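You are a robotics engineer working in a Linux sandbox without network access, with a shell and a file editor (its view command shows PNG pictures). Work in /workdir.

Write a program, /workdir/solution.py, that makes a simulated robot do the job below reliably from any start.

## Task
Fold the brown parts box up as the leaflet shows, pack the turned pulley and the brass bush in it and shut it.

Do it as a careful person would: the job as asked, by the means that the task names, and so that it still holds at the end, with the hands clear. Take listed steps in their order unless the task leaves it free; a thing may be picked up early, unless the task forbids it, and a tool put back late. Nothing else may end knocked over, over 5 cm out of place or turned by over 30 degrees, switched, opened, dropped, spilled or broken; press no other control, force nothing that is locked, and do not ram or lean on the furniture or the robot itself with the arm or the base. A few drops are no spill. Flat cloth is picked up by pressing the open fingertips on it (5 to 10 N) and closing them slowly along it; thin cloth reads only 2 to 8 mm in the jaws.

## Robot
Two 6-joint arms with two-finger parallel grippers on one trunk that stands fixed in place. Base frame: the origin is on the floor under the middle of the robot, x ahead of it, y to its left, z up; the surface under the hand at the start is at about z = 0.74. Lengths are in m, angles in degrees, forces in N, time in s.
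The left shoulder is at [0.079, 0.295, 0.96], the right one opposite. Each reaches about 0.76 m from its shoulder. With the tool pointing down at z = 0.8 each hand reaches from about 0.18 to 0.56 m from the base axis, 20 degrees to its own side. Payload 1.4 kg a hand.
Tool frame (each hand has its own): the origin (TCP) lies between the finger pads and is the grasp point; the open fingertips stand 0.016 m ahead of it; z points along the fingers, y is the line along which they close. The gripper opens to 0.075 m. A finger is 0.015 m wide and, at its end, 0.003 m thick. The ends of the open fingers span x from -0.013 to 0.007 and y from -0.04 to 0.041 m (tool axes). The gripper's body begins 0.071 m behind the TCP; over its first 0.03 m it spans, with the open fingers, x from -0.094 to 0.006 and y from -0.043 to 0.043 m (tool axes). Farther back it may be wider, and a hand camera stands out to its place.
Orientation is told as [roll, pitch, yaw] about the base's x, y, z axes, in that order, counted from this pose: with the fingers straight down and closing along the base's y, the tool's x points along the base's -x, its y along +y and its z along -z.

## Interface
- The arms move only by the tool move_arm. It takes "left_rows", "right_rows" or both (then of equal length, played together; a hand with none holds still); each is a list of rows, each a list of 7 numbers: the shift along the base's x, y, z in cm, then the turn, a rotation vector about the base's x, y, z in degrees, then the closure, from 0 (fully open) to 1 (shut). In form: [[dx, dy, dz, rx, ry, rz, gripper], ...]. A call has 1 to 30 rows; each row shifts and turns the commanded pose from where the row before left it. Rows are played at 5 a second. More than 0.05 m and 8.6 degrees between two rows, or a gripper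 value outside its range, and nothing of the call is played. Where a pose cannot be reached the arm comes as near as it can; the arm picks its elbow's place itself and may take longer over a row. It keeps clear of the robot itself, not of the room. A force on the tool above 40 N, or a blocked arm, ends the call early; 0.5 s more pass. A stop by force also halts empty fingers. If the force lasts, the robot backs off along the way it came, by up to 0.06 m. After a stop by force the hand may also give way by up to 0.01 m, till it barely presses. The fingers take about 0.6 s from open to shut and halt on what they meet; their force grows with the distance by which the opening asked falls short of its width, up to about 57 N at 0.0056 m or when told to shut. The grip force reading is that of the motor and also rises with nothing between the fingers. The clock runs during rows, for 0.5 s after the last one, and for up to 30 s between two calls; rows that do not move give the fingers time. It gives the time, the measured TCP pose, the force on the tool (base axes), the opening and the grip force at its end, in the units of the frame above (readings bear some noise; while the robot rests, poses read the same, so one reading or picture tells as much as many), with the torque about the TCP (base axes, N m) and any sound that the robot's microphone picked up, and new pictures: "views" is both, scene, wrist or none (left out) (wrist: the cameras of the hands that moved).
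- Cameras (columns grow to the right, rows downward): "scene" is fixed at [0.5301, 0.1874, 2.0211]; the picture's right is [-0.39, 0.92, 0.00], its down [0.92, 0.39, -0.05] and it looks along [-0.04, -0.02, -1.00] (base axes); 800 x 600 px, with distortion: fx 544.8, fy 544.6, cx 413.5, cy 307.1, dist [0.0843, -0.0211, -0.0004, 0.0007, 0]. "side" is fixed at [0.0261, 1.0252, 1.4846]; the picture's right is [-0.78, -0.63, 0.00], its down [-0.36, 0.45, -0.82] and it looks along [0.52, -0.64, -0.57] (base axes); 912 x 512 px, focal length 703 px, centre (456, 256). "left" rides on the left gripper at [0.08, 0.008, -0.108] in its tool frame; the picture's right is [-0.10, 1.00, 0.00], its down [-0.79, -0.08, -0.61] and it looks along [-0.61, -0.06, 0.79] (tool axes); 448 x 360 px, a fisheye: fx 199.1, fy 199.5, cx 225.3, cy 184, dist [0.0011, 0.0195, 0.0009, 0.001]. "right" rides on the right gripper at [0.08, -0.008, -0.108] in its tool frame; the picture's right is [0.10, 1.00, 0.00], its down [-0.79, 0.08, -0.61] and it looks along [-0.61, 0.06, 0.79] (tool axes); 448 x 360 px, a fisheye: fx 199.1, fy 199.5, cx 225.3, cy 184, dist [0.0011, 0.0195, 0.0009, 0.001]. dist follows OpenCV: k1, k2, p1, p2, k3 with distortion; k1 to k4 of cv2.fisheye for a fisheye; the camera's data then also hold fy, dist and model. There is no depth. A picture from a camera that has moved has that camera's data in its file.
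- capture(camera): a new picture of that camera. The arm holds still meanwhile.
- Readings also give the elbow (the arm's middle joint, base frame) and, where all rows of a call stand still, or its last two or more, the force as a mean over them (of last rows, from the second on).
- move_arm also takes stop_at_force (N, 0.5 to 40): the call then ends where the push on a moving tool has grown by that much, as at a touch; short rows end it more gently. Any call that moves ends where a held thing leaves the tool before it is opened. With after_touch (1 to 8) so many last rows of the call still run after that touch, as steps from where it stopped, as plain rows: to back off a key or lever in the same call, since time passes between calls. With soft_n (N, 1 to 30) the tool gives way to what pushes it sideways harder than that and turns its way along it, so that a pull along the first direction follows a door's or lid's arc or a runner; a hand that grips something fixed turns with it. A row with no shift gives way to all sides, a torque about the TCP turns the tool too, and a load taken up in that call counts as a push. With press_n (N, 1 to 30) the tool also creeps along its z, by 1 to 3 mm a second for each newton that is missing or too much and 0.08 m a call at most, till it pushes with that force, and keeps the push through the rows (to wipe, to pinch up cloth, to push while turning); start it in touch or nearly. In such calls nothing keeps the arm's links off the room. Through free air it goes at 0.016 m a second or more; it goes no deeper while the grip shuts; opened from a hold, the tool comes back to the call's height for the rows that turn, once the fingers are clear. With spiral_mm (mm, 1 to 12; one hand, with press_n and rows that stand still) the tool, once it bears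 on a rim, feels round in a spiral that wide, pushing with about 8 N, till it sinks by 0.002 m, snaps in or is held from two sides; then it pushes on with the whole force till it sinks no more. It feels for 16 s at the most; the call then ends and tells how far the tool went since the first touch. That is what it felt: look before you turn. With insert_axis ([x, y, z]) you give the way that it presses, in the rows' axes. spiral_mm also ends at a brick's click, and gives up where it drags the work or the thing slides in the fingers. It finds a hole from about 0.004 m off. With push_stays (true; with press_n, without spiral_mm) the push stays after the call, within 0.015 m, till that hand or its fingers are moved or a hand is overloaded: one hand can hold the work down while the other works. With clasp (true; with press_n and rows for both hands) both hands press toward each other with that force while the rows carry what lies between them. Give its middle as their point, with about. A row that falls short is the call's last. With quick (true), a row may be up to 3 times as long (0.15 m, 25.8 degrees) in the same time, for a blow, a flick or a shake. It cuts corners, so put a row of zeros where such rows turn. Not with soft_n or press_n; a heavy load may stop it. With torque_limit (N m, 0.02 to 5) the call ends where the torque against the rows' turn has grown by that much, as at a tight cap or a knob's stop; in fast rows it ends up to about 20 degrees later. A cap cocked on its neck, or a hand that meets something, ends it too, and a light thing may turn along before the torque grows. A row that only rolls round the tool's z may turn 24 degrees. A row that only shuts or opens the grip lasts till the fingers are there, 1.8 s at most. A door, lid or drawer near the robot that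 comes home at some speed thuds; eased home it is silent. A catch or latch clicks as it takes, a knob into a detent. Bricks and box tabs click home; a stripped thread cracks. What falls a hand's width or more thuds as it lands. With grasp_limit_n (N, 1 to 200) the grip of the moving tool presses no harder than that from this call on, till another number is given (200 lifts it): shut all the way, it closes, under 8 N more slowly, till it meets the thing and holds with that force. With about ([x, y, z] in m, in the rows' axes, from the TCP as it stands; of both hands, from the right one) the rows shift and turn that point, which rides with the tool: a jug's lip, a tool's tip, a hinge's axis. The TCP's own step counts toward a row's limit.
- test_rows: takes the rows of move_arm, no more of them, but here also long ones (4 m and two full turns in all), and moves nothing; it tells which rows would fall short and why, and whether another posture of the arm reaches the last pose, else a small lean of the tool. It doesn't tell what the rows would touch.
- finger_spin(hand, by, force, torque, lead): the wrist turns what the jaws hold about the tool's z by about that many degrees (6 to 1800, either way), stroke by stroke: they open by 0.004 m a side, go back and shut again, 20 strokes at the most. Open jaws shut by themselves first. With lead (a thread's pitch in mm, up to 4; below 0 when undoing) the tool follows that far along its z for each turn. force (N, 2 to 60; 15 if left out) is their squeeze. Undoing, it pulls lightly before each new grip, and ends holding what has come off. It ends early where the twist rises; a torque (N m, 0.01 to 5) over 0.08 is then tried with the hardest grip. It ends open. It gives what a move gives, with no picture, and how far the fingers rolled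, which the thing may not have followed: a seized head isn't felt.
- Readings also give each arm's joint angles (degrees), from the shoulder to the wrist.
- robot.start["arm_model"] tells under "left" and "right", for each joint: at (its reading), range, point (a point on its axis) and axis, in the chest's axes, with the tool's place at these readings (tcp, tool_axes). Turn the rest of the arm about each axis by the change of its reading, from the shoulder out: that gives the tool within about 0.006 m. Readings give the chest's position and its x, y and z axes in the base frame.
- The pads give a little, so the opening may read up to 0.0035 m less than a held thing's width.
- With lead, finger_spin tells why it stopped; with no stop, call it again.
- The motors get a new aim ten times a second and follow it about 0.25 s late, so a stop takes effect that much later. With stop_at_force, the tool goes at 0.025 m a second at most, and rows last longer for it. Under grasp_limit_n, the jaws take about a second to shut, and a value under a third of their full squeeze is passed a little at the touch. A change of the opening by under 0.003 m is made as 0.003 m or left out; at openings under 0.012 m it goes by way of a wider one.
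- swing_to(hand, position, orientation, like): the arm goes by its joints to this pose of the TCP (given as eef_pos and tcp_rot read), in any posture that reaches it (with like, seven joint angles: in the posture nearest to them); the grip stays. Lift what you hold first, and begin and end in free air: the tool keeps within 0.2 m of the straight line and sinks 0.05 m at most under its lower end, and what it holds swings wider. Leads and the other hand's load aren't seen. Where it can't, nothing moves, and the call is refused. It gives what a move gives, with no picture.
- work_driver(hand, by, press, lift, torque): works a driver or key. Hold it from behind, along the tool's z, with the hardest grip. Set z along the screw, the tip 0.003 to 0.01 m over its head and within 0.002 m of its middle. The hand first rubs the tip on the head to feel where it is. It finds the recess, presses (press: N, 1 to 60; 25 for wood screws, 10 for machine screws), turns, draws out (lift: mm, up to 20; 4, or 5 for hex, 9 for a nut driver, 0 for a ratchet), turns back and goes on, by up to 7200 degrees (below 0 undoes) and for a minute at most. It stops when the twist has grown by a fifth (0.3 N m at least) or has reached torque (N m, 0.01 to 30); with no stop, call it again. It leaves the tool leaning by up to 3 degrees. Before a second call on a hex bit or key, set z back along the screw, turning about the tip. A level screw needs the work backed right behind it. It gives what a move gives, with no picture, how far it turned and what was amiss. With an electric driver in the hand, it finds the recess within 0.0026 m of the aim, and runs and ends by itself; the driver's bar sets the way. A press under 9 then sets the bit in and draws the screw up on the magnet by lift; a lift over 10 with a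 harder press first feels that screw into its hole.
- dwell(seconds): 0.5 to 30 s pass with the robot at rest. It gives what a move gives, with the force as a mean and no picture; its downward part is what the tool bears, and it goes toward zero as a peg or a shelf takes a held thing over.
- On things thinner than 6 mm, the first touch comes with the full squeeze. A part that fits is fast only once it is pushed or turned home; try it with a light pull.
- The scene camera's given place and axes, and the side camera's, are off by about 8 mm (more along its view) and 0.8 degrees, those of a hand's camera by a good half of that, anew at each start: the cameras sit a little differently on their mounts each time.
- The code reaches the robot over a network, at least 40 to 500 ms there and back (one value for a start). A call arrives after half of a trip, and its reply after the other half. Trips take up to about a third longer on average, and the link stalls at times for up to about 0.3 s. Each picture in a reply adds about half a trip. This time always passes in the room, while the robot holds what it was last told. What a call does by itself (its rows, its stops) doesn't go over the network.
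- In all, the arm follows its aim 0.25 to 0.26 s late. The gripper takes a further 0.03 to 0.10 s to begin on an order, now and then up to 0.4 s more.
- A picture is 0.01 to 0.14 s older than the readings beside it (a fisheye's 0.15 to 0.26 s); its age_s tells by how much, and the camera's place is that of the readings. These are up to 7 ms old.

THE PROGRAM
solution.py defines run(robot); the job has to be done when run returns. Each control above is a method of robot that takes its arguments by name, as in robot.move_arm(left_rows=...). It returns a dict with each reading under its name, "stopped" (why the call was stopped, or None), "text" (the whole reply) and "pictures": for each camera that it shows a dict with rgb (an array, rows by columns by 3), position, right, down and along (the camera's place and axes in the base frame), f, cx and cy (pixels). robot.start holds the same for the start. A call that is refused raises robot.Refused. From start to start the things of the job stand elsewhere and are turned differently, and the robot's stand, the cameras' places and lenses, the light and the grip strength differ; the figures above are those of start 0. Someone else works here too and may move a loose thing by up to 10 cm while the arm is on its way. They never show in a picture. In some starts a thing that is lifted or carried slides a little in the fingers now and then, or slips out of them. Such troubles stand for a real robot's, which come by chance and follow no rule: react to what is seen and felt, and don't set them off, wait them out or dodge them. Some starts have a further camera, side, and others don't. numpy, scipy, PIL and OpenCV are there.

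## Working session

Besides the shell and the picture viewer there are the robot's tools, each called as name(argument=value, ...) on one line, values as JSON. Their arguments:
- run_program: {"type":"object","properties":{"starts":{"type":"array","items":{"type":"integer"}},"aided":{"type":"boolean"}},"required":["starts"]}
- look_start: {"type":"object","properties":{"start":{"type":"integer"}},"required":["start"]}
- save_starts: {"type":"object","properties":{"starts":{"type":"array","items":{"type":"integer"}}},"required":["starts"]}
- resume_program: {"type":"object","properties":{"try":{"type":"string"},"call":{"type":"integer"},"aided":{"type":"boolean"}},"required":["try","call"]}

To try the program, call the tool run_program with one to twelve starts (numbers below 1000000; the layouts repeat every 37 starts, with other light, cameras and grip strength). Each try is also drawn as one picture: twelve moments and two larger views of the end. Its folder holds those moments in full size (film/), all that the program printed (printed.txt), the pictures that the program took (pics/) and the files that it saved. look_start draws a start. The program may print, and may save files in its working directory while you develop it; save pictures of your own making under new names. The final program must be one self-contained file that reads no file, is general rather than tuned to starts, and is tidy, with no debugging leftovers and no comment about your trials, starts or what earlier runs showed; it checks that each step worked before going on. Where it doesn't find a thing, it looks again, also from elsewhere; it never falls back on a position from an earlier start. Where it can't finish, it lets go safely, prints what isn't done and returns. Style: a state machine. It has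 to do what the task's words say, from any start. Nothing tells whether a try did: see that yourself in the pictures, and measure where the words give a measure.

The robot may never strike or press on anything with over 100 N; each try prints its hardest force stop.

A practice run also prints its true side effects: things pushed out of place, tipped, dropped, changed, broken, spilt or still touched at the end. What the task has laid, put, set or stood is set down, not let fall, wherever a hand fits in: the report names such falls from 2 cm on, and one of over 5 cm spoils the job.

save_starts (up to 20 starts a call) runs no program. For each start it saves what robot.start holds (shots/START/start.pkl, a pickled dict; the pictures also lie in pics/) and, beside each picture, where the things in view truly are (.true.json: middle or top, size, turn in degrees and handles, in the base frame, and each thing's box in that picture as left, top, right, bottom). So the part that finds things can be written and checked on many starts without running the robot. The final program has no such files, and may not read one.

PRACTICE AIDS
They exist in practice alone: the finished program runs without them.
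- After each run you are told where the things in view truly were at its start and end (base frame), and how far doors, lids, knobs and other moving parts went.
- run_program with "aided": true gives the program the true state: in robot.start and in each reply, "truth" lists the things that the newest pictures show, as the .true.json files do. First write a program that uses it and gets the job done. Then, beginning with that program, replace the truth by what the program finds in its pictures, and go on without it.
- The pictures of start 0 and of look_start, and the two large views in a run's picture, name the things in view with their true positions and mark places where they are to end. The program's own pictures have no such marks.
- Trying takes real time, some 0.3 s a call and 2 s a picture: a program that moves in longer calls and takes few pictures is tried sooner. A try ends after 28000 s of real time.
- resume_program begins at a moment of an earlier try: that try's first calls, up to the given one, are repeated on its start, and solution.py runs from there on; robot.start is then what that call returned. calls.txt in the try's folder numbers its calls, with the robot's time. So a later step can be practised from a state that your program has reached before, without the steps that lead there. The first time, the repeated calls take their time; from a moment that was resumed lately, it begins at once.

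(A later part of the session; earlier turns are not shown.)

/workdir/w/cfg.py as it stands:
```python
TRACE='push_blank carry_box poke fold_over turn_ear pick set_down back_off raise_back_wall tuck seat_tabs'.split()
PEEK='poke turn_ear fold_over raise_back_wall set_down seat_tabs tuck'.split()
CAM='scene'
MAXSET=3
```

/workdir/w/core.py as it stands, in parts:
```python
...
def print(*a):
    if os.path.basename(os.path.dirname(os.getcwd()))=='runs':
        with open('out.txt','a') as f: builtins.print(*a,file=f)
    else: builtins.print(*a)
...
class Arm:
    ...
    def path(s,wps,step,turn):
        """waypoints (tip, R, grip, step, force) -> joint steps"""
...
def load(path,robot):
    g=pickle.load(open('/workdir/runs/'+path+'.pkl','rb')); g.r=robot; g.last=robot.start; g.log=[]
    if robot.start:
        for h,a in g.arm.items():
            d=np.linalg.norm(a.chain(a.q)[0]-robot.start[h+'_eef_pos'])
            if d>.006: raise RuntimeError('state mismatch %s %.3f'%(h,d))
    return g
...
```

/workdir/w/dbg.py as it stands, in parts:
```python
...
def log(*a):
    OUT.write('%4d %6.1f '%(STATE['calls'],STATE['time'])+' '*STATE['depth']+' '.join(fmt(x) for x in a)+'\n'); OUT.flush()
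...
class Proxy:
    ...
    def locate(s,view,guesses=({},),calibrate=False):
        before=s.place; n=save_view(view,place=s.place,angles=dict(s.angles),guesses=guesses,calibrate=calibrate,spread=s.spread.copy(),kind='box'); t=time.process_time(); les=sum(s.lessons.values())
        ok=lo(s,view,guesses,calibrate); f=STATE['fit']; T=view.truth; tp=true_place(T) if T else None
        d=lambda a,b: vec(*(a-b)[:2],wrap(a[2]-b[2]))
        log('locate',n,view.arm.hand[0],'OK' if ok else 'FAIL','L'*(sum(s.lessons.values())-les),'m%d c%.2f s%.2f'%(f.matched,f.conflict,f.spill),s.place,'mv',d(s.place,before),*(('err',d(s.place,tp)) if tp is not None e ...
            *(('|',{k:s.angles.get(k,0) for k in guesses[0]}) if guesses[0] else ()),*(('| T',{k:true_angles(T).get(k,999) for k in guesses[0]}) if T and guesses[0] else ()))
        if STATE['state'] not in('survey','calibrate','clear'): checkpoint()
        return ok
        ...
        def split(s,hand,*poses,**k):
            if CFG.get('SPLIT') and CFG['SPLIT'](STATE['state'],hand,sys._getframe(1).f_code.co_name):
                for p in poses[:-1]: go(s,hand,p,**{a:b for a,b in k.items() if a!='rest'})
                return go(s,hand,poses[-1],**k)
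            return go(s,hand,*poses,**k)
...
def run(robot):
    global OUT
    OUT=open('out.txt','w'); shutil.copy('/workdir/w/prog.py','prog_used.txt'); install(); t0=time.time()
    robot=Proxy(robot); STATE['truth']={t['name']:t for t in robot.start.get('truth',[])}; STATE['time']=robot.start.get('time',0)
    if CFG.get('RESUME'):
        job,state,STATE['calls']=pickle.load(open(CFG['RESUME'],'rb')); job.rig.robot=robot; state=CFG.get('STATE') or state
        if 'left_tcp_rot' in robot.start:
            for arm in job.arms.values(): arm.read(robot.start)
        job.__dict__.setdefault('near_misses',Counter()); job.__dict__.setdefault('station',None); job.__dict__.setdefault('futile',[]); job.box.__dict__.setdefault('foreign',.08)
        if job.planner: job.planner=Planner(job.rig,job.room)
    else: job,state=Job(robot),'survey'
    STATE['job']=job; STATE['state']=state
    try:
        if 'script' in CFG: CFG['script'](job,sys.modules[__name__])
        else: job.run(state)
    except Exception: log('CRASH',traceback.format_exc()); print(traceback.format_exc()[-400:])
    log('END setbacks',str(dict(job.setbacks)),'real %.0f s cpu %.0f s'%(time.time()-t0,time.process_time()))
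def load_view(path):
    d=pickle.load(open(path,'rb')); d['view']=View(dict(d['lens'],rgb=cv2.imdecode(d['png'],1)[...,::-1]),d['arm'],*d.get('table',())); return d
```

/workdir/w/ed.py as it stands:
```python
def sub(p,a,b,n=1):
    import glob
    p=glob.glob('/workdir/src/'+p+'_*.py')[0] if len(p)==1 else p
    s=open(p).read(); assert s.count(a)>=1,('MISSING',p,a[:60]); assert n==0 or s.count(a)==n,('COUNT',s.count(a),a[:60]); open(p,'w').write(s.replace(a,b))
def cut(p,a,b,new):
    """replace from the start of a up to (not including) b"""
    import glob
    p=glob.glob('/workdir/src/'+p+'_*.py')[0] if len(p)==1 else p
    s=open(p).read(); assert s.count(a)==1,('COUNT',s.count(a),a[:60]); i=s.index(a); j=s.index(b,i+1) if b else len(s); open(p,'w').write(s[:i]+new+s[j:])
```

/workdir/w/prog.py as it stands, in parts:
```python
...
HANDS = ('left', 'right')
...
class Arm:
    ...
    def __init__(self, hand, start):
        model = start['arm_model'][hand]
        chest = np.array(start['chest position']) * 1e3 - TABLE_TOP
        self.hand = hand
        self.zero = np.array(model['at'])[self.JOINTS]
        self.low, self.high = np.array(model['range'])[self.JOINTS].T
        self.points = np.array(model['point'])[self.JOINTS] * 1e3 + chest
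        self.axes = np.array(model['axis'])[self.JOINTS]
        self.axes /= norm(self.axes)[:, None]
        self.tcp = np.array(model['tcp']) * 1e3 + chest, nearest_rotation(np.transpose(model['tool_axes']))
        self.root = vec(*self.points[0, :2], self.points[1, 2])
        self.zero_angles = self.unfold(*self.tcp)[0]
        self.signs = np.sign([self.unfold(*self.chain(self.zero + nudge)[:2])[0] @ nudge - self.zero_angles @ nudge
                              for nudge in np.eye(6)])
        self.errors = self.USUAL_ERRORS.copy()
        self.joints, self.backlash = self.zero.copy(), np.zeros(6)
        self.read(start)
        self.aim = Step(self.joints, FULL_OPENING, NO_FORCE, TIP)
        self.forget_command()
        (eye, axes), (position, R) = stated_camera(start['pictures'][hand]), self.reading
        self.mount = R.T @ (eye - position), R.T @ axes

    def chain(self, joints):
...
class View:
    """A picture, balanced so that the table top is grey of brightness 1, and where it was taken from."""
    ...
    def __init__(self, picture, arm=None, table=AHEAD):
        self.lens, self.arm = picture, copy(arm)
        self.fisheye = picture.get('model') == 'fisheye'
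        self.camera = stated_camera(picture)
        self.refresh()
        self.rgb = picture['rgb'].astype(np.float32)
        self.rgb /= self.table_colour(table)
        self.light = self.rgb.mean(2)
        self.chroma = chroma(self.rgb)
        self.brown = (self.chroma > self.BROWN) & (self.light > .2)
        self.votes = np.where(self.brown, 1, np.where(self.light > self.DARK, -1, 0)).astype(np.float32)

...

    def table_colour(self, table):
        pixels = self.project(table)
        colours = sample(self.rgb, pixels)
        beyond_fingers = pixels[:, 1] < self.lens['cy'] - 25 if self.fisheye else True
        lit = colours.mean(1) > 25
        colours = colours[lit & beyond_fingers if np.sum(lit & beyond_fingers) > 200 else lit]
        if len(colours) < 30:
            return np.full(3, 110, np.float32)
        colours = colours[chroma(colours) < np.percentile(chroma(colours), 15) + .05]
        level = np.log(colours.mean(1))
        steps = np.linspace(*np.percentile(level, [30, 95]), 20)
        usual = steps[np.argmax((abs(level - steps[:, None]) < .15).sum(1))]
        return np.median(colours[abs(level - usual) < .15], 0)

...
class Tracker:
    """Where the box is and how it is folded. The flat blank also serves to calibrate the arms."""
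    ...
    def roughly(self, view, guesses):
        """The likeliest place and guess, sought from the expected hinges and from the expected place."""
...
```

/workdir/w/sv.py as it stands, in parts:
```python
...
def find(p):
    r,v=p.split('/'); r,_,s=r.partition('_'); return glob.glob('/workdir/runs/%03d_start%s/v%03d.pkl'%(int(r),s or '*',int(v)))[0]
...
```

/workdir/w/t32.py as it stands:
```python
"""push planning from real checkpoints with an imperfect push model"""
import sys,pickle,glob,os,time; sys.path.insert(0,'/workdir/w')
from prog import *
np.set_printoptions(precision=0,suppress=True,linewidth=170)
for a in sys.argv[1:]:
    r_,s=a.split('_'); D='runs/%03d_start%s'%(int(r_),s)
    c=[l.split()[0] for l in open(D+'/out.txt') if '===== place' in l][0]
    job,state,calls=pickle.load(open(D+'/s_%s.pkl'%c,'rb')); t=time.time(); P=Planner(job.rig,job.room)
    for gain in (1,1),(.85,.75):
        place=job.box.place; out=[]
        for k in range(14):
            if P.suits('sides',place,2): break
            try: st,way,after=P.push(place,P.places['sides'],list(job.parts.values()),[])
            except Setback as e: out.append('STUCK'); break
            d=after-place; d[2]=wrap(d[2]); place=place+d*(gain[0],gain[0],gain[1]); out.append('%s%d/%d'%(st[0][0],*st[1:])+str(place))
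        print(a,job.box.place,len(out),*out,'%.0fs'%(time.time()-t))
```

```bash
cd /workdir && python3 w/t32.py 95_12 95_14 95_22 95_34 95_4 95_8 91_32 91_24 91_11 89_31 2>&1 | cut -c1-300
```

```text
95_12 [ 450.  152. -112.] 1 l0/-65[392.   4. -90.] 7s
95_12 [ 450.  152. -112.] 1 l0/-65[400.  27. -96.] 7s
95_14 [271. 246. -31.] 4 l0/0[259. 224. -35.] l-22/0[296. 219. -60.] l0/65[360. 137. -70.] l0/0[385.   3. -89.] 9s
95_14 [271. 246. -31.] 4 l0/0[261. 228. -34.] l18/-65[271. 215. -57.] l-22/0[329.  99. -66.] l0/0[373.   8. -84.] 10s
95_22 [507. 119.  20.] 4 l35/65[427. 106. -13.] l35/0[361.   0. -35.] l0/0[386. -57. -65.] r-22/0[383.   3. -88.] 9s
95_22 [507. 119.  20.] 5 l35/65[439. 108.  -5.] l0/-65[421.  -4. -19.] r18/0[353.  31. -44.] l18/-65[328.  10. -52.] l0/65[373.  -1. -79.] 12s
95_34 [480. 216. 115.] 5 l0/0[467. 164. 150.] l0/0[474. 107. 186.] l35/0[369.  82. 219.] l35/65[374. 107. 250.] l-22/0[383.  20. 282.] 11s
95_34 [480. 216. 115.] 8 l0/0[469. 172. 142.] l0/0[492. 133. 168.] l35/0[385. 145. 191.] l-22/0[396.  76. 214.] l35/65[405. 105. 238.] l-22/0[389.  38. 263.] l-22/0[386.  11. 273.] r18/65[385.  19. 278.] 15s
95_4 [ 401.  163. -130.] 2 l0/-65[ 376.   55. -101.] l0/0[380.   1. -90.] 8s
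95_4 [ 401.  163. -130.] 2 l0/-65[ 380.   72. -108.] l0/0[385.   5. -93.] 8s
95_8 [ 450.  147. -121.] 1 l0/-65[380.  16. -95.] 8s
95_8 [ 450.  147. -121.] 1 l0/-65[ 391.   36. -101.] 8s
91_32 [ 349.   82. -154.] 2 r0/0[ 400.   55. -118.] l-22/0[385.  -0. -95.] 8s
91_32 [ 349.   82. -154.] 4 r0/0[ 392.   59. -127.] l0/65[ 376.  -33. -105.] r0/0[391.  -0. -97.] r18/0[388.  11. -92.] 9s
91_24 [ 290.  191. -104.] 1 l-22/-65[371.  44. -94.] 8s
91_24 [ 290.  191. -104.] 2 l-22/-65[359.  66. -96.] l0/65[392.  17. -93.] 8s
91_11 [ 449.  124. -171.] 3 r0/65[ 485.   96. -136.] l0/65[ 425.   19. -103.] l35/65[386.   8. -91.] 8s
91_11 [ 449.  124. -171.] 4 r0/65[ 480.  100. -144.] l35/0[ 360.   24. -132.] r0/0[ 405.   66. -118.] l0/0[ 388.    7. -101.] 10s
89_31 [428. 138.  76.] 5 l18/0[392.  47.  43.] l0/0[407. -59.  15.] l-22/0[429. -19. -20.] r18/0[342.  26. -53.] l0/65[388.  -2. -88.] 12s
89_31 [428. 138.  76.] 8 l18/0[397.  60.  51.] l0/0[417. -20.  29.] r18/65[346. -33.   4.] l-22/0[372. -63. -19.] l0/0[404. -85. -43.] r0/0[376. -11. -67.] l0/0[396. -42. -76.] r0/0[384.  -5. -86.] 18s
```

```bash
cd /workdir && grep -n -B6 -A12 "STOPPED" runs/095_start12/out.txt | cut -c1-220 | head -60; grep -c "FAIL" runs/095_start*/out.txt; grep -n "FAIL\|SETBACK" runs/095_start34/out.txt | cut -c1-200
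```

```text
63- 141  297.7   TRUE poke   rs9
64- 150  327.4  locate v45 l OK  m155 c0.03 s0.02 [393.9 12.0 -95.1] mv [1.4 -0.7 0.2] err [-1.1 13.0 2.4] | rs86 | T rs88
65- 151  327.4  TRUE fold_over [395.0 -1.0 -97.4]  rs88 rfe-19 rbe-19
66- 151  327.4 ===== ears
67- 151  327.4 turn_ear 1 -1
68- 154  333.0  locate v46 l OK  m90 c0.01 s0.00 [409.6 3.9 -95.3] mv [15.7 -8.1 -0.2] err [14.6 4.9 2.0] | rfe-13 | T rfe-19
69: 155  335.7  STOPPED stopped in row 6 (left hand): the force on the tool passed its limit at 40 N (the readings are from after the stop); the commanded pose is now the measured one
70- 155  335.7 SETBACK stopped in row 6 (left hand): the force on the tool passed its limit at 40 N (the readings are from after the stop); the commanded pose is now the measured one @ enter:1705 ears:1804 turn_ear:1544 
71- 156  335.7 TRUE setback [394.0 -2.0 -96.9]  
72- 156  335.7 back_off
73- 160  345.4 ===== ears
74- 160  345.4 carry_box [385.0 0.0 -90.0]
75- 163  348.9  locate v47 r OK  m129 c0.02 s0.00 [389.0 10.2 -94.9] mv [-20.6 6.3 0.3] err [-5.0 12.2 2.0]
76- 170  360.7  locate v48 r OK  m155 c0.01 s0.00 [389.5 0.8 -90.8] mv [4.5 0.8 -0.8] err [-1.5 13.8 2.2]
77- 170  360.7 turn_ear 1 -1
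78- 173  368.5  locate v49 l OK  m201 c0.02 s0.02 [393.5 -0.1 -90.5] mv [3.9 -0.8 0.3] err [2.5 12.9 2.5] | rfe-17 | T rfe-19
79- 176  374.4  locate v50 r OK  m92 c0.01 s0.00 [389.8 0.7 -90.7] mv [-3.7 0.8 -0.2] err [-1.2 13.7 2.3]
80- 188  406.1  locate v51 r OK  m108 c0.01 s0.00 [391.0 1.2 -90.3] mv [1.2 0.5 0.4] err [-0.0 14.2 2.4]
81- 201  438.7  locate v52 l OK  m188 c0.02 s0.02 [391.9 -1.6 -90.6] mv [0.9 -2.8 -0.3] err [0.9 11.4 2.1] | rfe80 | T rfe83
--
105- 292  653.7 poke right inner wall 85 11 4
106- 299  673.0  TRUE poke [362.0 -73.0 -2.7]  wt41 iw1
107- 301  675.7 locate v67 r OK  m143 c0.01 s0.00 [360.9 -60.8 -0.3] mv [-0.8 -0.1 0.1] err [-1.1 12.2 2.3] | wt42 | T wt41
108- 311  713.3 locate v68 r OK  m123 c0.02 s0.00 [360.3 -61.9 -0.6] mv [-0.6 -1.0 -0.2] err [-1.7 11.1 2.0] | fw51 wt40 iw4 | T fw50 wt41
109- 312  717.5 ===== roll
110- 314  719.2 locate v69 l OK  m187 c0.01 s0.00 [360.6 -62.0 -0.6] mv [0.3 -0.1 -0.0] err [-1.4 11.0 2.0]
111: 327  740.5 STOPPED stopped in row 1 (right hand): the held thing left the tool; the commanded pose is now the measured one
112- 331  746.1 seat_tabs
113: 334  751.1  STOPPED stopped in row 4 (right hand): the held thing left the tool; the commanded pose is now the measured one
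114: 336  754.5  STOPPED stopped in row 4 (right hand): the held thing left the tool; the commanded pose is now the measured one
115: 338  757.7  STOPPED stopped in row 3 (right hand): the held thing left the tool; the commanded pose is now the measured one
116- 351  782.1  TEXT heard: click, click
117- 354  785.4  TRUE seat_tabs   ls90 lfe90 rfe90 fw90 wt81 iw98
118- 359  795.3 locate v70 r OK  m135 c0.01 s0.00 [358.2 -59.7 -0.5] mv [-2.4 2.2 0.1] err [-3.8 13.3 1.9] | fw89 wt82 iw98 | T fw90 wt81 iw98
119- 359  795.3 ===== wings
120- 359  795.3 carry_box [285.0 0.0 -90.0]
121- 362  800.7  locate v71 r OK  m149 c0.01 s0.00 [362.3 -58.7 0.0] mv [4.1 1.0 0.5] err [0.3 14.3 2.5]
122- 369  815.6  locate v72 r OK  m152 c0.00 s0.00 [285.6 -4.8 -89.3] mv [0.6 -4.8 0.7] err [-2.4 9.2 2.4]
123- 369  815.6 fold_over left left wing
124- 372  821.1  locate v73 r OK  m118 c0.01 s0.00 [284.6 -5.3 -89.1] mv [-1.0 -0.5 0.2] err [-3.4 8.7 2.6]
125- 375  828.8  locate v74 l OK  m101 c0.01 s0.00 [286.1 -5.5 -89.2] mv [1.5 -0.2 -0.2] err [-1.9 8.5 2.4]
126- 375  828.8  poke left left wing 33 9
127- 386  848.7   TRUE poke [288.0 -14.0 -91.6]  rs90 lw9
runs/095_start0/out.txt:0
runs/095_start12/out.txt:1
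runs/095_start14/out.txt:4
runs/095_start22/out.txt:0
runs/095_start29/out.txt:0
runs/095_start34/out.txt:10
runs/095_start4/out.txt:0
runs/095_start6/out.txt:0
runs/095_start7/out.txt:0
runs/095_start8/out.txt:1
60: 131  290.1 locate v43 l FAIL  m0 c1.00 s1.00 [383.9 20.5 274.7] mv [0.0 0.0 0.0] err [12.9 1.5 0.5]
61: 134  296.5 locate v44 r FAIL  m0 c1.00 s1.00 [383.9 20.5 274.7] mv [0.0 0.0 0.0] err [12.9 1.5 0.5]
64: 140  310.3 locate v47 r FAIL  m0 c1.00 s1.00 [383.3 21.1 274.6] mv [0.0 0.0 0.0] err [12.3 2.1 0.5]
99: 262  593.3  locate v66 l FAIL  m30 c0.01 s0.01 [386.6 2.8 270.0] mv [0.0 0.0 0.0] err [13.6 2.8 0.4]
118: 343  774.7 locate v78 l FAIL  m0 c1.00 s1.00 [360.6 -20.7 389.2] mv [0.0 0.0 0.0] err [11.6 0.3 0.2]
123: 358  811.5 locate v81 r FAIL  m64 c0.32 s0.00 [360.4 -19.2 389.7] mv [0.0 0.0 0.0] err [11.4 1.8 0.6] | wt41 | T wt44
124: 360  814.5 locate v82 r FAIL  m0 c1.00 s1.00 [360.4 -19.2 389.7] mv [0.0 0.0 0.0] err [11.4 1.8 0.6] | wt41 | T wt44
126: 370  852.3 SETBACK the right hand finds no free way @ enter:1705 front_wall:1845 look_at_front:1817 look:1400 fly:1374 fly:946
130: 379  869.9 locate v84 l FAIL  m0 c1.00 s1.00 [362.1 -20.1 389.5] mv [0.0 0.0 0.0] err [13.1 0.9 0.3]
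133: 386  886.5 locate v86 l FAIL  m0 c1.00 s1.00 [361.9 -21.1 389.5] mv [0.0 0.0 0.0] err [12.9 0.9 0.3]
136: 391  897.8 SETBACK the left arm fell short @ enter:1705 roll:1853 hold:1429 go:1358 move:896 play:878
140: 399  910.4 locate v88 l FAIL  m0 c1.00 s1.00 [362.3 -20.3 389.5] mv [0.0 0.0 0.0] err [13.3 1.7 0.3]
143: 404  921.8 SETBACK the left arm fell short @ enter:1705 roll:1853 hold:1429 go:1358 move:896 play:878
```

```bash
cd /workdir && cat w/sv.py; python3 w/sv.py 95_12/46 95_34/43 95_34/44 95_34/78 95_34/81 95_34/82
```

```text
"""show a saved view with the fitted and the true outline: sv.py run/vNNN [scale]"""
import sys,os; sys.path.insert(0,'/workdir/w'); os.chdir('/workdir')
from dbg import *
import glob
def find(p):
    r,v=p.split('/'); r,_,s=r.partition('_'); return glob.glob('/workdir/runs/%03d_start%s/v%03d.pkl'%(int(r),s or '*',int(v)))[0]
def relocate(d):
    t=Tracker({h:d['arm'] for h in HANDS}); t.place=d['place']; t.angles=dict(d['angles']); t.spread=d['spread'].copy()
    ok=t.locate(d['view'],d['guesses']); return t,ok
if __name__=='__main__':
    ims=[]
    for p in sys.argv[1:]:
        d=load_view(find(p)); v=d['view']; S=2
        im=cv2.resize(np.clip(v.rgb*150,0,255).astype(np.uint8)[...,::-1],None,fx=S,fy=S,interpolation=cv2.INTER_CUBIC)
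        if d['kind']=='box':
            fits=[]; fe=prog.fit_edges
            def f(view,camera,*a): r=fe(view,camera,*a); fits.append((camera,r)); return r
            prog.fit_edges=f; t,ok=relocate(d); prog.fit_edges=fe
            cam,r=fits[-1]; cam=(cam[0]+r.change[:3],cam[1]@rotation(r.change[3:]))
            print(p,ok,r.matched,'%.2f'%r.conflict,fmt(t.place),fmt(r.angles),'| T',fmt(true_angles(d['truth'])) if d['truth'] else '','cam',fmt(cam[0]))
            o=Outline(v,cam,r.angles); us=o.contour()[0]
            for px,u in zip(o.pixels,us): cv2.circle(im,tuple(np.rint((px+.5)*S-.5).astype(int)),1,(0,255,0) if u else (255,0,0),-1)
        ims.append(im)
    n=min(len(ims),3 if len(ims)!=4 else 2); ims+=[ims[0]*0]*(-len(ims)%n); im=np.vstack([np.hstack(ims[k:k+n]) for k in range(0,len(ims),n)]); s=min(1,1800/im.shape[1]); cv2.imwrite('/tmp/v.png',cv2.resize(im,None,fx=s,fy=s,interpolation=cv2.INTER_AREA))
95_12/46 True 90 0.01 [409.6 3.9 -95.3] ls85 lfe-20 lbe-20 rs85 rfe-13 rbe-20 | T ls86 rs88 lfe-12 rfe-19 lbe-12 rbe-19 cam [-184.9 130.4 173.6]
95_34/43 False 0 1.00 [383.9 20.5 274.7]  | T  cam [21.1 70.1 115.5]
95_34/44 False 0 1.00 [383.9 20.5 274.7]  | T  cam [-136.2 -263.1 195.1]
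95_34/78 False 0 1.00 [360.6 -20.7 389.2] ls86 lfe80 lbe85 rs86 rfe80 rbe86 | T ls89 rs88 lfe82 rfe82 lbe88 rbe88 cam [79.8 25.5 223.9]
95_34/81 False 64 0.32 [360.4 -19.2 389.7] ls86 lfe80 lbe85 rs87 rfe80 rbe86 wt42 fw-5 iw13 | T ls89 rs88 lfe82 rfe82 lbe88 rbe88 wt44 cam [-156.0 -108.0 275.7]
95_34/82 False 0 1.00 [360.4 -19.2 389.7] ls86 lfe80 lbe85 rs86 rfe80 rbe86 wt45 fw40 | T ls89 rs88 lfe82 rfe82 lbe88 rbe88 wt44 cam [-254.2 -314.5 325.1]
```

View /tmp/v.png

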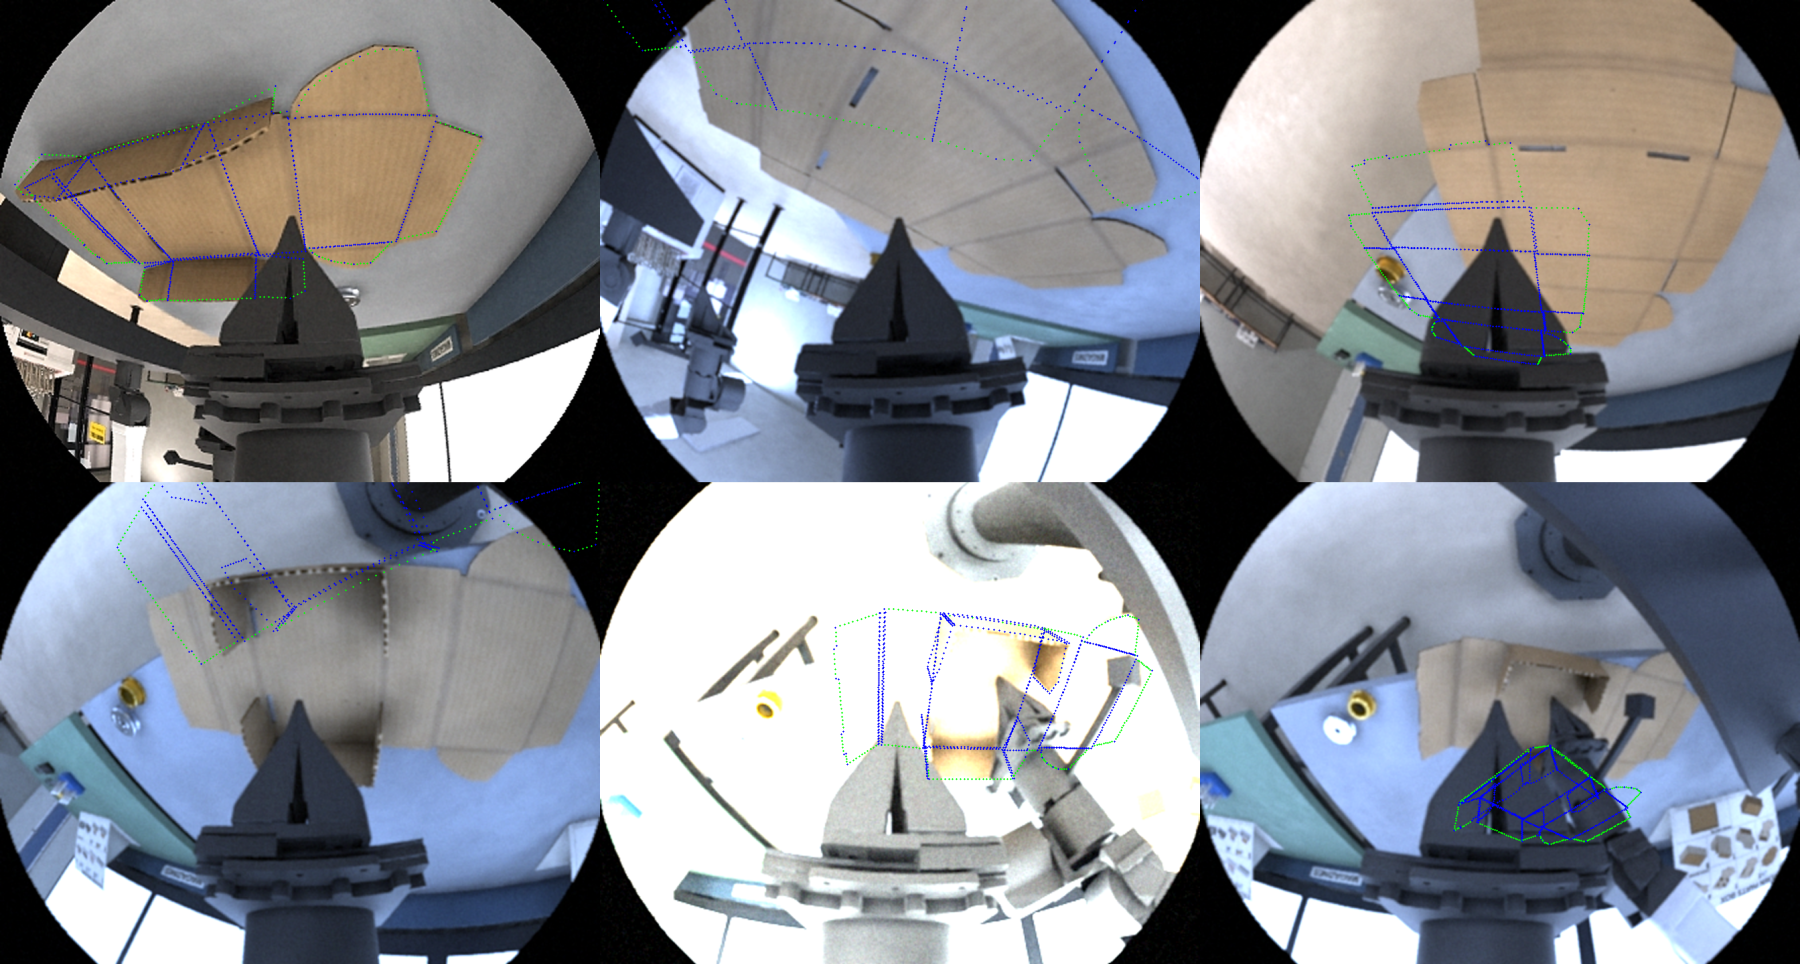

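```bash
cd /workdir && cat w/reg.py; cat > w/t40.py <<'E'
"""table colour per view"""
import sys,os,glob; sys.path.insert(0,'/workdir/w'); os.chdir('/workdir')
from dbg import *
for a in sys.argv[1:]:
    r_,s=a.split('_'); D='runs/%03d_start%s'%(int(r_),s); out={'left':[],'right':[]}
    for p in sorted(glob.glob(D+'/v*.pkl')):
        d=load_view(p); v=d['view']; raw=v.lens['rgb'].astype(float)
        c=raw.reshape(-1,3).sum(0)/v.rgb.reshape(-1,3).sum(0)
        out[v.arm.hand].append((c.mean(),100*np.log(c[0]/c[2]),100*np.log(c[1]**2/c[0]/c[2])))
    for h,o in out.items():
        o=np.array(o); print(a,h,len(o),'level',np.percentile(o[:,0],[0,10,50,90,100]).round(),'r/b',np.percentile(o[:,1],[0,10,50,90,100]).round(),'g',np.percentile(o[:,2],[0,10,50,90,100]).round(), 'first',o[:3,:2].round().tolist())
E
python3 w/t40.py 95_34 95_14 95_12 95_22 95_4 95_7 95_8 91_32 91_24 89_31 89_13
```

```text
"""regression over saved box views: reg.py first_run [last_run]"""
import sys,os,glob; sys.path.insert(0,'/workdir/w'); os.chdir('/workdir')
os.environ['OMP_NUM_THREADS']='1'
from dbg import *
from sv import relocate
from multiprocessing import Pool
def one(p):
    try: d=load_view(p)
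    except Exception as e: return None
    if d['kind']!='box' or not d['truth']: return None
    tp=true_place(d['truth'])
    if tp is None: return None
    fits=[]; fe=prog.fit_edges
    def f(*a): r=fe(*a); fits.append(r); return r
    prog.fit_edges=f
    t=Tracker({h:d['arm'] for h in HANDS}); t.place=d['place']; t.angles=dict(d['angles']); t.spread=d['spread'].copy(); t.foreign=.2 if d['angles'].get('back wall',0)>30 else .08
    ok=t.locate(d['view'],d['guesses']); prog.fit_edges=fe; r=fits[-1]; T=true_angles(d['truth'])
    e=t.place-tp; e[2]=wrap(e[2])
    return p[5:].replace('_start','_').replace('v','').replace('.pkl',''),ok,r.matched,r.conflict,r.spill,e,{k:(r.angles.get(k,0),T.get(k,999)) for k in d['guesses'][0]},bool(d['angles']),distance(d['place'],tp)
if __name__=='__main__':
    a=int(sys.argv[1]); b=int(sys.argv[2]) if len(sys.argv)>2 else 9999
    ps=[p for p in sorted(glob.glob('runs/*/v*.pkl')) if a<=int(p[5:8])<=b]
    R=[r for r in Pool(os.cpu_count()).map(one,ps,4) if r]; pickle.dump(R,open('/tmp/reg.pkl','wb'))
    print(len(R),'views; ok',sum(r[1] for r in R))
    good=[r for r in R if r[1] and distance(r[5],0)<16]
    print('spill pct',np.percentile([r[4] for r in good],[50,90,99,100]).round(2),'matched',np.percentile([r[2] for r in good],[0,1,10,50]))
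    for p,ok,m,c,s,e,g,folded_,prior in R:
        if not folded_ and (not ok or distance(e,0)<30) and s<.2: continue
        bad=any(abs(x-y)>7 and y!=999 for x,y in g.values()) or distance(e,0)>16
        if bad or not ok or s>.2: print(p,'OK' if ok else 'FAIL','m%d c%.2f s%.2f'%(m,c,s),fmt(e),' '.join('%s%.0f/%.0f'%(SHORT[k],*v) for k,v in g.items()))
95_34 left 60 level [ 84.  94. 102. 113. 123.] r/b [-6. -5. -5. -4. 47.] g [-3. -2. -1. -1. 10.] first [[105.0, -3.0], [114.0, -5.0], [107.0, -4.0]]
95_34 right 62 level [ 30. 100. 112. 123. 132.] r/b [-10.  -9.  -9.  -7.  40.] g [-4. -1. -1. -0. 10.] first [[132.0, -10.0], [124.0, -9.0], [122.0, -9.0]]
95_14 left 51 level [ 71.  82.  94. 113. 124.] r/b [-2. -2. -1. -0. 52.] g [-3.  1.  1.  2. 13.] first [[86.0, -1.0], [94.0, -1.0], [88.0, -1.0]]
95_14 right 58 level [ 81.  86.  99. 109. 127.] r/b [-3. -2. -1. -0. 49.] g [ 0.  1.  1.  2. 13.] first [[98.0, -2.0], [102.0, -2.0], [101.0, -2.0]]
95_12 left 38 level [130. 135. 144. 157. 171.] r/b [-3. -3. -2. -2. -1.] g [3. 3. 3. 3. 4.] first [[156.0, -2.0], [171.0, -2.0], [150.0, -2.0]]
95_12 right 61 level [120. 128. 139. 148. 152.] r/b [-4. -4. -4. -3. -2.] g [2. 3. 3. 3. 4.] first [[145.0, -4.0], [144.0, -4.0], [147.0, -4.0]]
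95_22 left 45 level [ 96. 106. 114. 126. 130.] r/b [-4. -3. -3. -2. -1.] g [1. 2. 2. 2. 3.] first [[121.0, -3.0], [111.0, -3.0], [130.0, -3.0]]
95_22 right 63 level [100. 107. 114. 122. 126.] r/b [-2. -2. -1. -0.  1.] g [4. 4. 5. 5. 5.] first [[118.0, -1.0], [114.0, -1.0], [117.0, -1.0]]
95_4 left 41 level [110. 119. 128. 139. 151.] r/b [-7. -6. -6. -5. -5.] g [2. 2. 2. 3. 3.] first [[123.0, -6.0], [123.0, -6.0], [124.0, -5.0]]
95_4 right 61 level [100. 114. 121. 129. 136.] r/b [-3. -2. -2. -1. -0.] g [-2. -2. -1. -1. -1.] first [[123.0, -2.0], [119.0, -2.0], [122.0, -2.0]]
95_7 left 37 level [111. 115. 127. 136. 144.] r/b [-17. -16. -15. -14. -12.] g [-3. -3. -2. -1. -1.] first [[131.0, -15.0], [135.0, -15.0], [132.0, -15.0]]
95_7 right 60 level [108. 117. 129. 138. 147.] r/b [-17. -16. -15. -14. -14.] g [-2. -1. -0.  1.  1.] first [[132.0, -14.0], [132.0, -15.0], [115.0, -17.0]]
95_8 left 39 level [ 90.  94. 104. 112. 120.] r/b [-4. -4. -3. -2. 47.] g [ 1.  1.  1.  2. 12.] first [[104.0, -2.0], [100.0, -3.0], [110.0, -4.0]]
95_8 right 61 level [ 96. 105. 114. 119. 126.] r/b [-4. -4. -3. -3. -2.] g [4. 4. 5. 5. 5.] first [[111.0, -3.0], [121.0, -4.0], [118.0, -3.0]]
91_32 left 37 level [ 98. 100. 115. 135. 156.] r/b [-3. -2. -1.  1. 13.] g [5. 5. 5. 6. 8.] first [[110.0, -0.0], [125.0, -1.0], [111.0, -1.0]]
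91_32 right 73 level [ 94. 102. 111. 128. 133.] r/b [-4. -4. -3. -2. -1.] g [6. 6. 7. 7. 7.] first [[108.0, -4.0], [119.0, -3.0], [115.0, -3.0]]
91_24 left 41 level [ 90. 102. 114. 126. 139.] r/b [-11. -10.  -9.  -8.  -6.] g [-1.  0.  1.  1.  2.] first [[134.0, -9.0], [122.0, -10.0], [124.0, -10.0]]
91_24 right 60 level [106. 107. 117. 131. 154.] r/b [-12. -11. -11. -10.  -9.] g [-4. -4. -4. -3. -3.] first [[123.0, -11.0], [132.0, -11.0], [123.0, -11.0]]
89_31 left 53 level [109. 114. 124. 135. 147.] r/b [-5. -5. -4. -3. -2.] g [3. 4. 4. 5. 5.] first [[128.0, -4.0], [136.0, -4.0], [127.0, -4.0]]
89_31 right 61 level [ 98. 103. 111. 118. 122.] r/b [-13. -12. -12. -11. -10.] g [6. 7. 7. 7. 7.] first [[113.0, -12.0], [106.0, -12.0], [114.0, -12.0]]
89_13 left 37 level [112. 116. 126. 138. 151.] r/b [-10. -10.  -9.  -8.  -7.] g [3. 3. 3. 4. 4.] first [[120.0, -9.0], [132.0, -9.0], [135.0, -10.0]]
89_13 right 59 level [103. 106. 116. 126. 128.] r/b [-7. -6. -5. -5. -4.] g [2. 2. 3. 3. 4.] first [[123.0, -6.0], [108.0, -6.0], [113.0, -5.0]]
```

```bash
cd /workdir && cat > /tmp/e3.py <<'E'
import sys; sys.path.insert(0,'/workdir/w')
from ed import *
sub('c',"""        self.rgb /= self.table_colour(table)
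""","""        self.rgb /= self.white(table, arm.table_colours if arm else [])
""")
sub('c',"""    def table_colour(self, table):
""","""    def white(self, table, earlier):
        \"\"\"The table's colour in this picture, or in the camera's earlier ones where little of it shows.\"\"\"
        earlier.append(self.table_colour(table))
        usual = np.median(earlier, 0)
        change = np.log(earlier[-1] / usual)
        return earlier[-1] if len(earlier) < 3 or (np.ptp(change) < .07 and abs(change.mean()) < .3) else usual

    def table_colour(self, table):
""")
sub('b',"""        self.mount = R.T @ (eye - position), R.T @ axes
""","""        self.mount, self.table_colours = (R.T @ (eye - position), R.T @ axes), []
""")
sub('/workdir/w/dbg.py',"""    d=pickle.load(open(path,'rb')); d['view']""","""    d=pickle.load(open(path,'rb'))
    if not hasattr(d['arm'],'table_colours'): d['arm'].table_colours=old_whites(os.path.dirname(path),d['arm'].hand)
    d['view']""")
sub('/workdir/w/dbg.py',"def load_view(path):","""@functools.lru_cache(None)
def old_whites_(D,hand):
    import glob; out=[]
    for p in sorted(glob.glob(D+'/v*.pkl'))[:14]:
        d=pickle.load(open(p,'rb'))
        if d['arm'].hand==hand: d['arm'].table_colours=out; View(dict(d['lens'],rgb=cv2.imdecode(d['png'],1)[...,::-1]),d['arm'],*d.get('table',()))
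    return out
def old_whites(D,hand): return list(old_whites_(D,hand))
def load_view(path):""")
sub('/workdir/w/dbg.py',"job.__dict__.setdefault('futile',[]);","job.__dict__.setdefault('futile',[]); [a.__dict__.setdefault('table_colours',[]) for a in job.arms.values()];")
E
python3 /tmp/e3.py && ./build && cat > /tmp/t.py <<'E'
import sys,os; sys.path.insert(0,'/workdir/w'); os.chdir('/workdir')
from sv import *
d=load_view(find('95_12/46')); v=d['view']
t=Tracker({h:d['arm'] for h in HANDS}); t.place=d['place']; t.angles=dict(d['angles']); t.spread=d['spread'].copy()
print(t.place,t.angles,t.roughly(v,d['guesses']))
t.roughly=lambda v,g:(d['place'],{'right front ear':-16})
fe=prog.fit_edges
def f(*a): r=fe(*a); print(r.matched,r.conflict,r.spill,r.angles); return r
prog.fit_edges=f
print(t.locate(v,d['guesses']),t.place)
E
python3 /tmp/t.py; time python3 w/reg.py 91 95 | cut -c1-150
```

```text
[393.92941504  12.01458161 -95.06167121] {'left side': np.float64(84.37656446009615), 'left front ear': -20, 'left back ear': -20, 'right side': np.float64(86.23008279926718), 'right front ear': -20, 'right back ear': -20} (array([405.92941504,   4.01458161, -96.56167121]), {'right front ear': -24})
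93 0.01361800346220427 0.01276595744680851 {'left side': np.float64(85.06880033924108), 'left front ear': -20, 'left back ear': -20, 'right side': np.float64(83.56265734433877), 'right front ear': np.float64(-14.885774246815787), 'right back ear': -20}
True [405.06213895   4.94360628 -95.33092483]
1205 views; ok 1187
spill pct [0.   0.01 0.05 0.15] matched [ 44.    72.57  97.   147.  ]
091_11/055 OK m146 c0.01 s0.02 [-5.5 -4.7 -0.2] rfe-24/-14
091_11/092 OK m106 c0.07 s0.00 [-9.5 -6.4 0.9] bw38/4
091_11/103 OK m105 c0.19 s0.00 [-8.9 -2.5 0.6] bw31/4
091_11/105 FAIL m119 c0.05 s0.17 [-10.7 15.0 -1.2] bw7/2 l15/22
091_11/106 FAIL m210 c0.05 s0.15 [-10.7 15.0 -1.2] bw5/2 l19/22
091_11/107 OK m182 c0.05 s0.03 [-8.5 -1.8 -0.3] bw8/2 l14/22
091_11/109 FAIL m119 c0.09 s0.01 [-9.9 -3.5 -1.0] 
091_11/111 FAIL m67 c0.09 s0.27 [-10.1 -2.7 -0.9] bw7/2 l7/22
091_11/112 FAIL m231 c0.05 s0.15 [-10.1 -2.7 -0.9] bw9/2 l13/22
091_11/114 FAIL m113 c0.10 s0.00 [-9.1 -2.1 -0.5] 
091_11/115 OK m109 c0.05 s0.11 [-9.8 -3.9 -0.6] bw10/3 l15/22
091_11/117 FAIL m72 c0.08 s0.00 [-9.7 -2.4 -0.7] 
091_11/118 FAIL m94 c0.06 s0.15 [-4.0 3.0 -0.8] 
091_11/120 FAIL m133 c0.09 s0.00 [-7.4 -2.9 -0.3] 
091_11/121 FAIL m113 c0.06 s0.16 [-0.6 12.4 3.6] bw15/4 l9/26
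091_11/122 OK m207 c0.05 s0.15 [-8.7 -3.6 -0.3] bw10/4 l16/26
091_11/123 FAIL m116 c0.06 s0.22 [-8.7 -3.6 -0.3] bw16/4 l12/26
091_11/124 OK m221 c0.05 s0.15 [-8.6 -4.1 -0.3] bw11/4 l15/26
091_11/125 FAIL m88 c0.10 s0.00 [-8.6 -4.1 -0.4] 
091_11/126 FAIL m104 c0.06 s0.21 [-9.0 11.1 -0.0] bw15/3 l13/29
091_11/127 OK m212 c0.06 s0.13 [-9.9 -4.9 -0.1] bw15/3 l12/29
091_29/044 OK m156 c0.02 s0.01 [15.3 5.4 0.9] ls86/88
091_29/045 OK m109 c0.01 s0.00 [15.6 5.6 1.3] 
091_29/047 OK m150 c0.02 s0.01 [15.9 4.7 0.9] rs86/88
091_29/050 OK m201 c0.01 s0.00 [16.6 7.4 1.5] rfe-16/999
091_29/053 OK m195 c0.01 s0.01 [15.2 4.7 1.2] rfe78/83
091_29/055 OK m107 c0.00 s0.01 [14.5 6.5 0.8] 
091_29/057 OK m227 c0.01 s0.00 [16.9 5.9 0.9] lfe-16/-15
091_29/058 OK m91 c0.01 s0.00 [15.0 6.8 1.4] 
091_29/060 OK m214 c0.01 s0.00 [16.5 5.3 1.1] lfe79/82
091_29/064 OK m98 c0.01 s0.00 [15.7 7.6 1.2] 
091_29/074 OK m111 c0.01 s0.00 [13.8 8.2 0.9] 
091_29/077 OK m83 c0.01 s0.01 [17.6 2.9 1.6] 
091_29/079 OK m110 c0.01 s0.00 [15.4 4.6 1.2] 
091_29/081 OK m92 c0.00 s0.00 [15.0 7.2 0.5] rw90/95
091_29/086 OK m129 c0.00 s0.00 [15.6 5.4 1.2] fl52/54
091_32/078 OK m115 c0.01 s0.00 [0.8 1.8 -0.2] fw2/1 wt34/41 iw6/1
091_34/001 OK m173 c0.02 s0.00 [27.0 -16.1 -2.0] 
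091_34/030 FAIL m0 c1.00 s1.00 [11.8 -0.7 0.2] 
091_34/062 OK m136 c0.01 s0.01 [13.9 0.7 0.6] rfe-24/-16
091_34/072 FAIL m39 c0.01 s0.00 [14.1 2.0 0.5] 
091_34/087 OK m108 c0.02 s0.00 [12.4 0.5 0.4] fw11/1 wt34/45 iw4/1
092_11/003 OK m124 c0.04 s0.00 [-10.9 -5.4 0.8] bw41/9
095_12/042 OK m161 c0.02 s0.00 [-3.0 15.7 2.1] ls84/86
095_12/044 OK m169 c0.02 s0.00 [-3.5 14.8 2.1] 
095_12/046 OK m90 c0.01 s0.00 [14.6 4.9 2.0] rfe-13/-19
095_12/059 OK m218 c0.01 s0.00 [-0.5 15.0 2.3] lfe79/83
095_12/060 OK m204 c0.01 s0.00 [-3.0 16.0 2.7] lbe-10/-12
095_12/061 FAIL m0 c1.00 s1.00 [-3.0 16.0 2.7] 
095_12/062 OK m190 c0.01 s0.00 [-3.3 16.5 2.6] lbe83/86
095_14/053 OK m151 c0.02 s0.02 [-3.3 -1.8 0.1] rfe-24/-14
095_22/077 OK m86 c0.01 s0.04 [-7.1 -6.7 -0.7] fw45/47 wt30/41 iw0/1
095_34/001 OK m174 c0.01 s0.00 [27.4 -15.8 -1.9] 
095_34/066 FAIL m30 c0.01 s0.01 [13.6 2.8 0.4] 
095_34/082 OK m125 c0.01 s0.00 [14.0 2.4 0.7] fw-1/1 wt38/44 iw9/1
095_4/068 OK m116 c0.01 s0.00 [-11.3 -2.9 -0.7] fw3/1 wt32/39 iw4/1
095_7/066 OK m120 c0.01 s0.00 [0.6 0.2 -0.3] fw48/50 wt34/41 iw13/1
real	4m39.376s
user	7m58.649s
sys	1m11.317s
```

```bash
cd /workdir && python3 w/sv.py 95_12/46 95_12/49; sed -n 150,156p runs/095_start12/calls.txt; sed -n 170,175p runs/095_start12/calls.txt
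```

```text
95_12/46 True 90 0.01 [409.6 3.9 -95.3] ls85 lfe-20 lbe-20 rs85 rfe-13 rbe-20 | T ls86 rs88 lfe-12 rfe-19 lbe-12 rbe-19 cam [-184.9 130.4 173.6]
95_12/49 True 201 0.02 [393.5 -0.1 -90.5] ls85 lfe-20 lbe-20 rs87 rfe-17 rbe-20 | T ls86 rs88 lfe-12 rfe-19 lbe-12 rbe-19 cam [-171.0 146.1 196.8]
150 327.5 s capture
151 328.5 s capture
152 329.4 s move_arm
153 333.0 s move_arm
154 333.1 s capture
155 335.7 s move_arm
156 335.8 s capture
170 360.8 s capture
171 364.1 s move_arm
172 368.5 s move_arm
173 368.6 s capture
174 372.0 s move_arm
175 374.4 s move_arm
```

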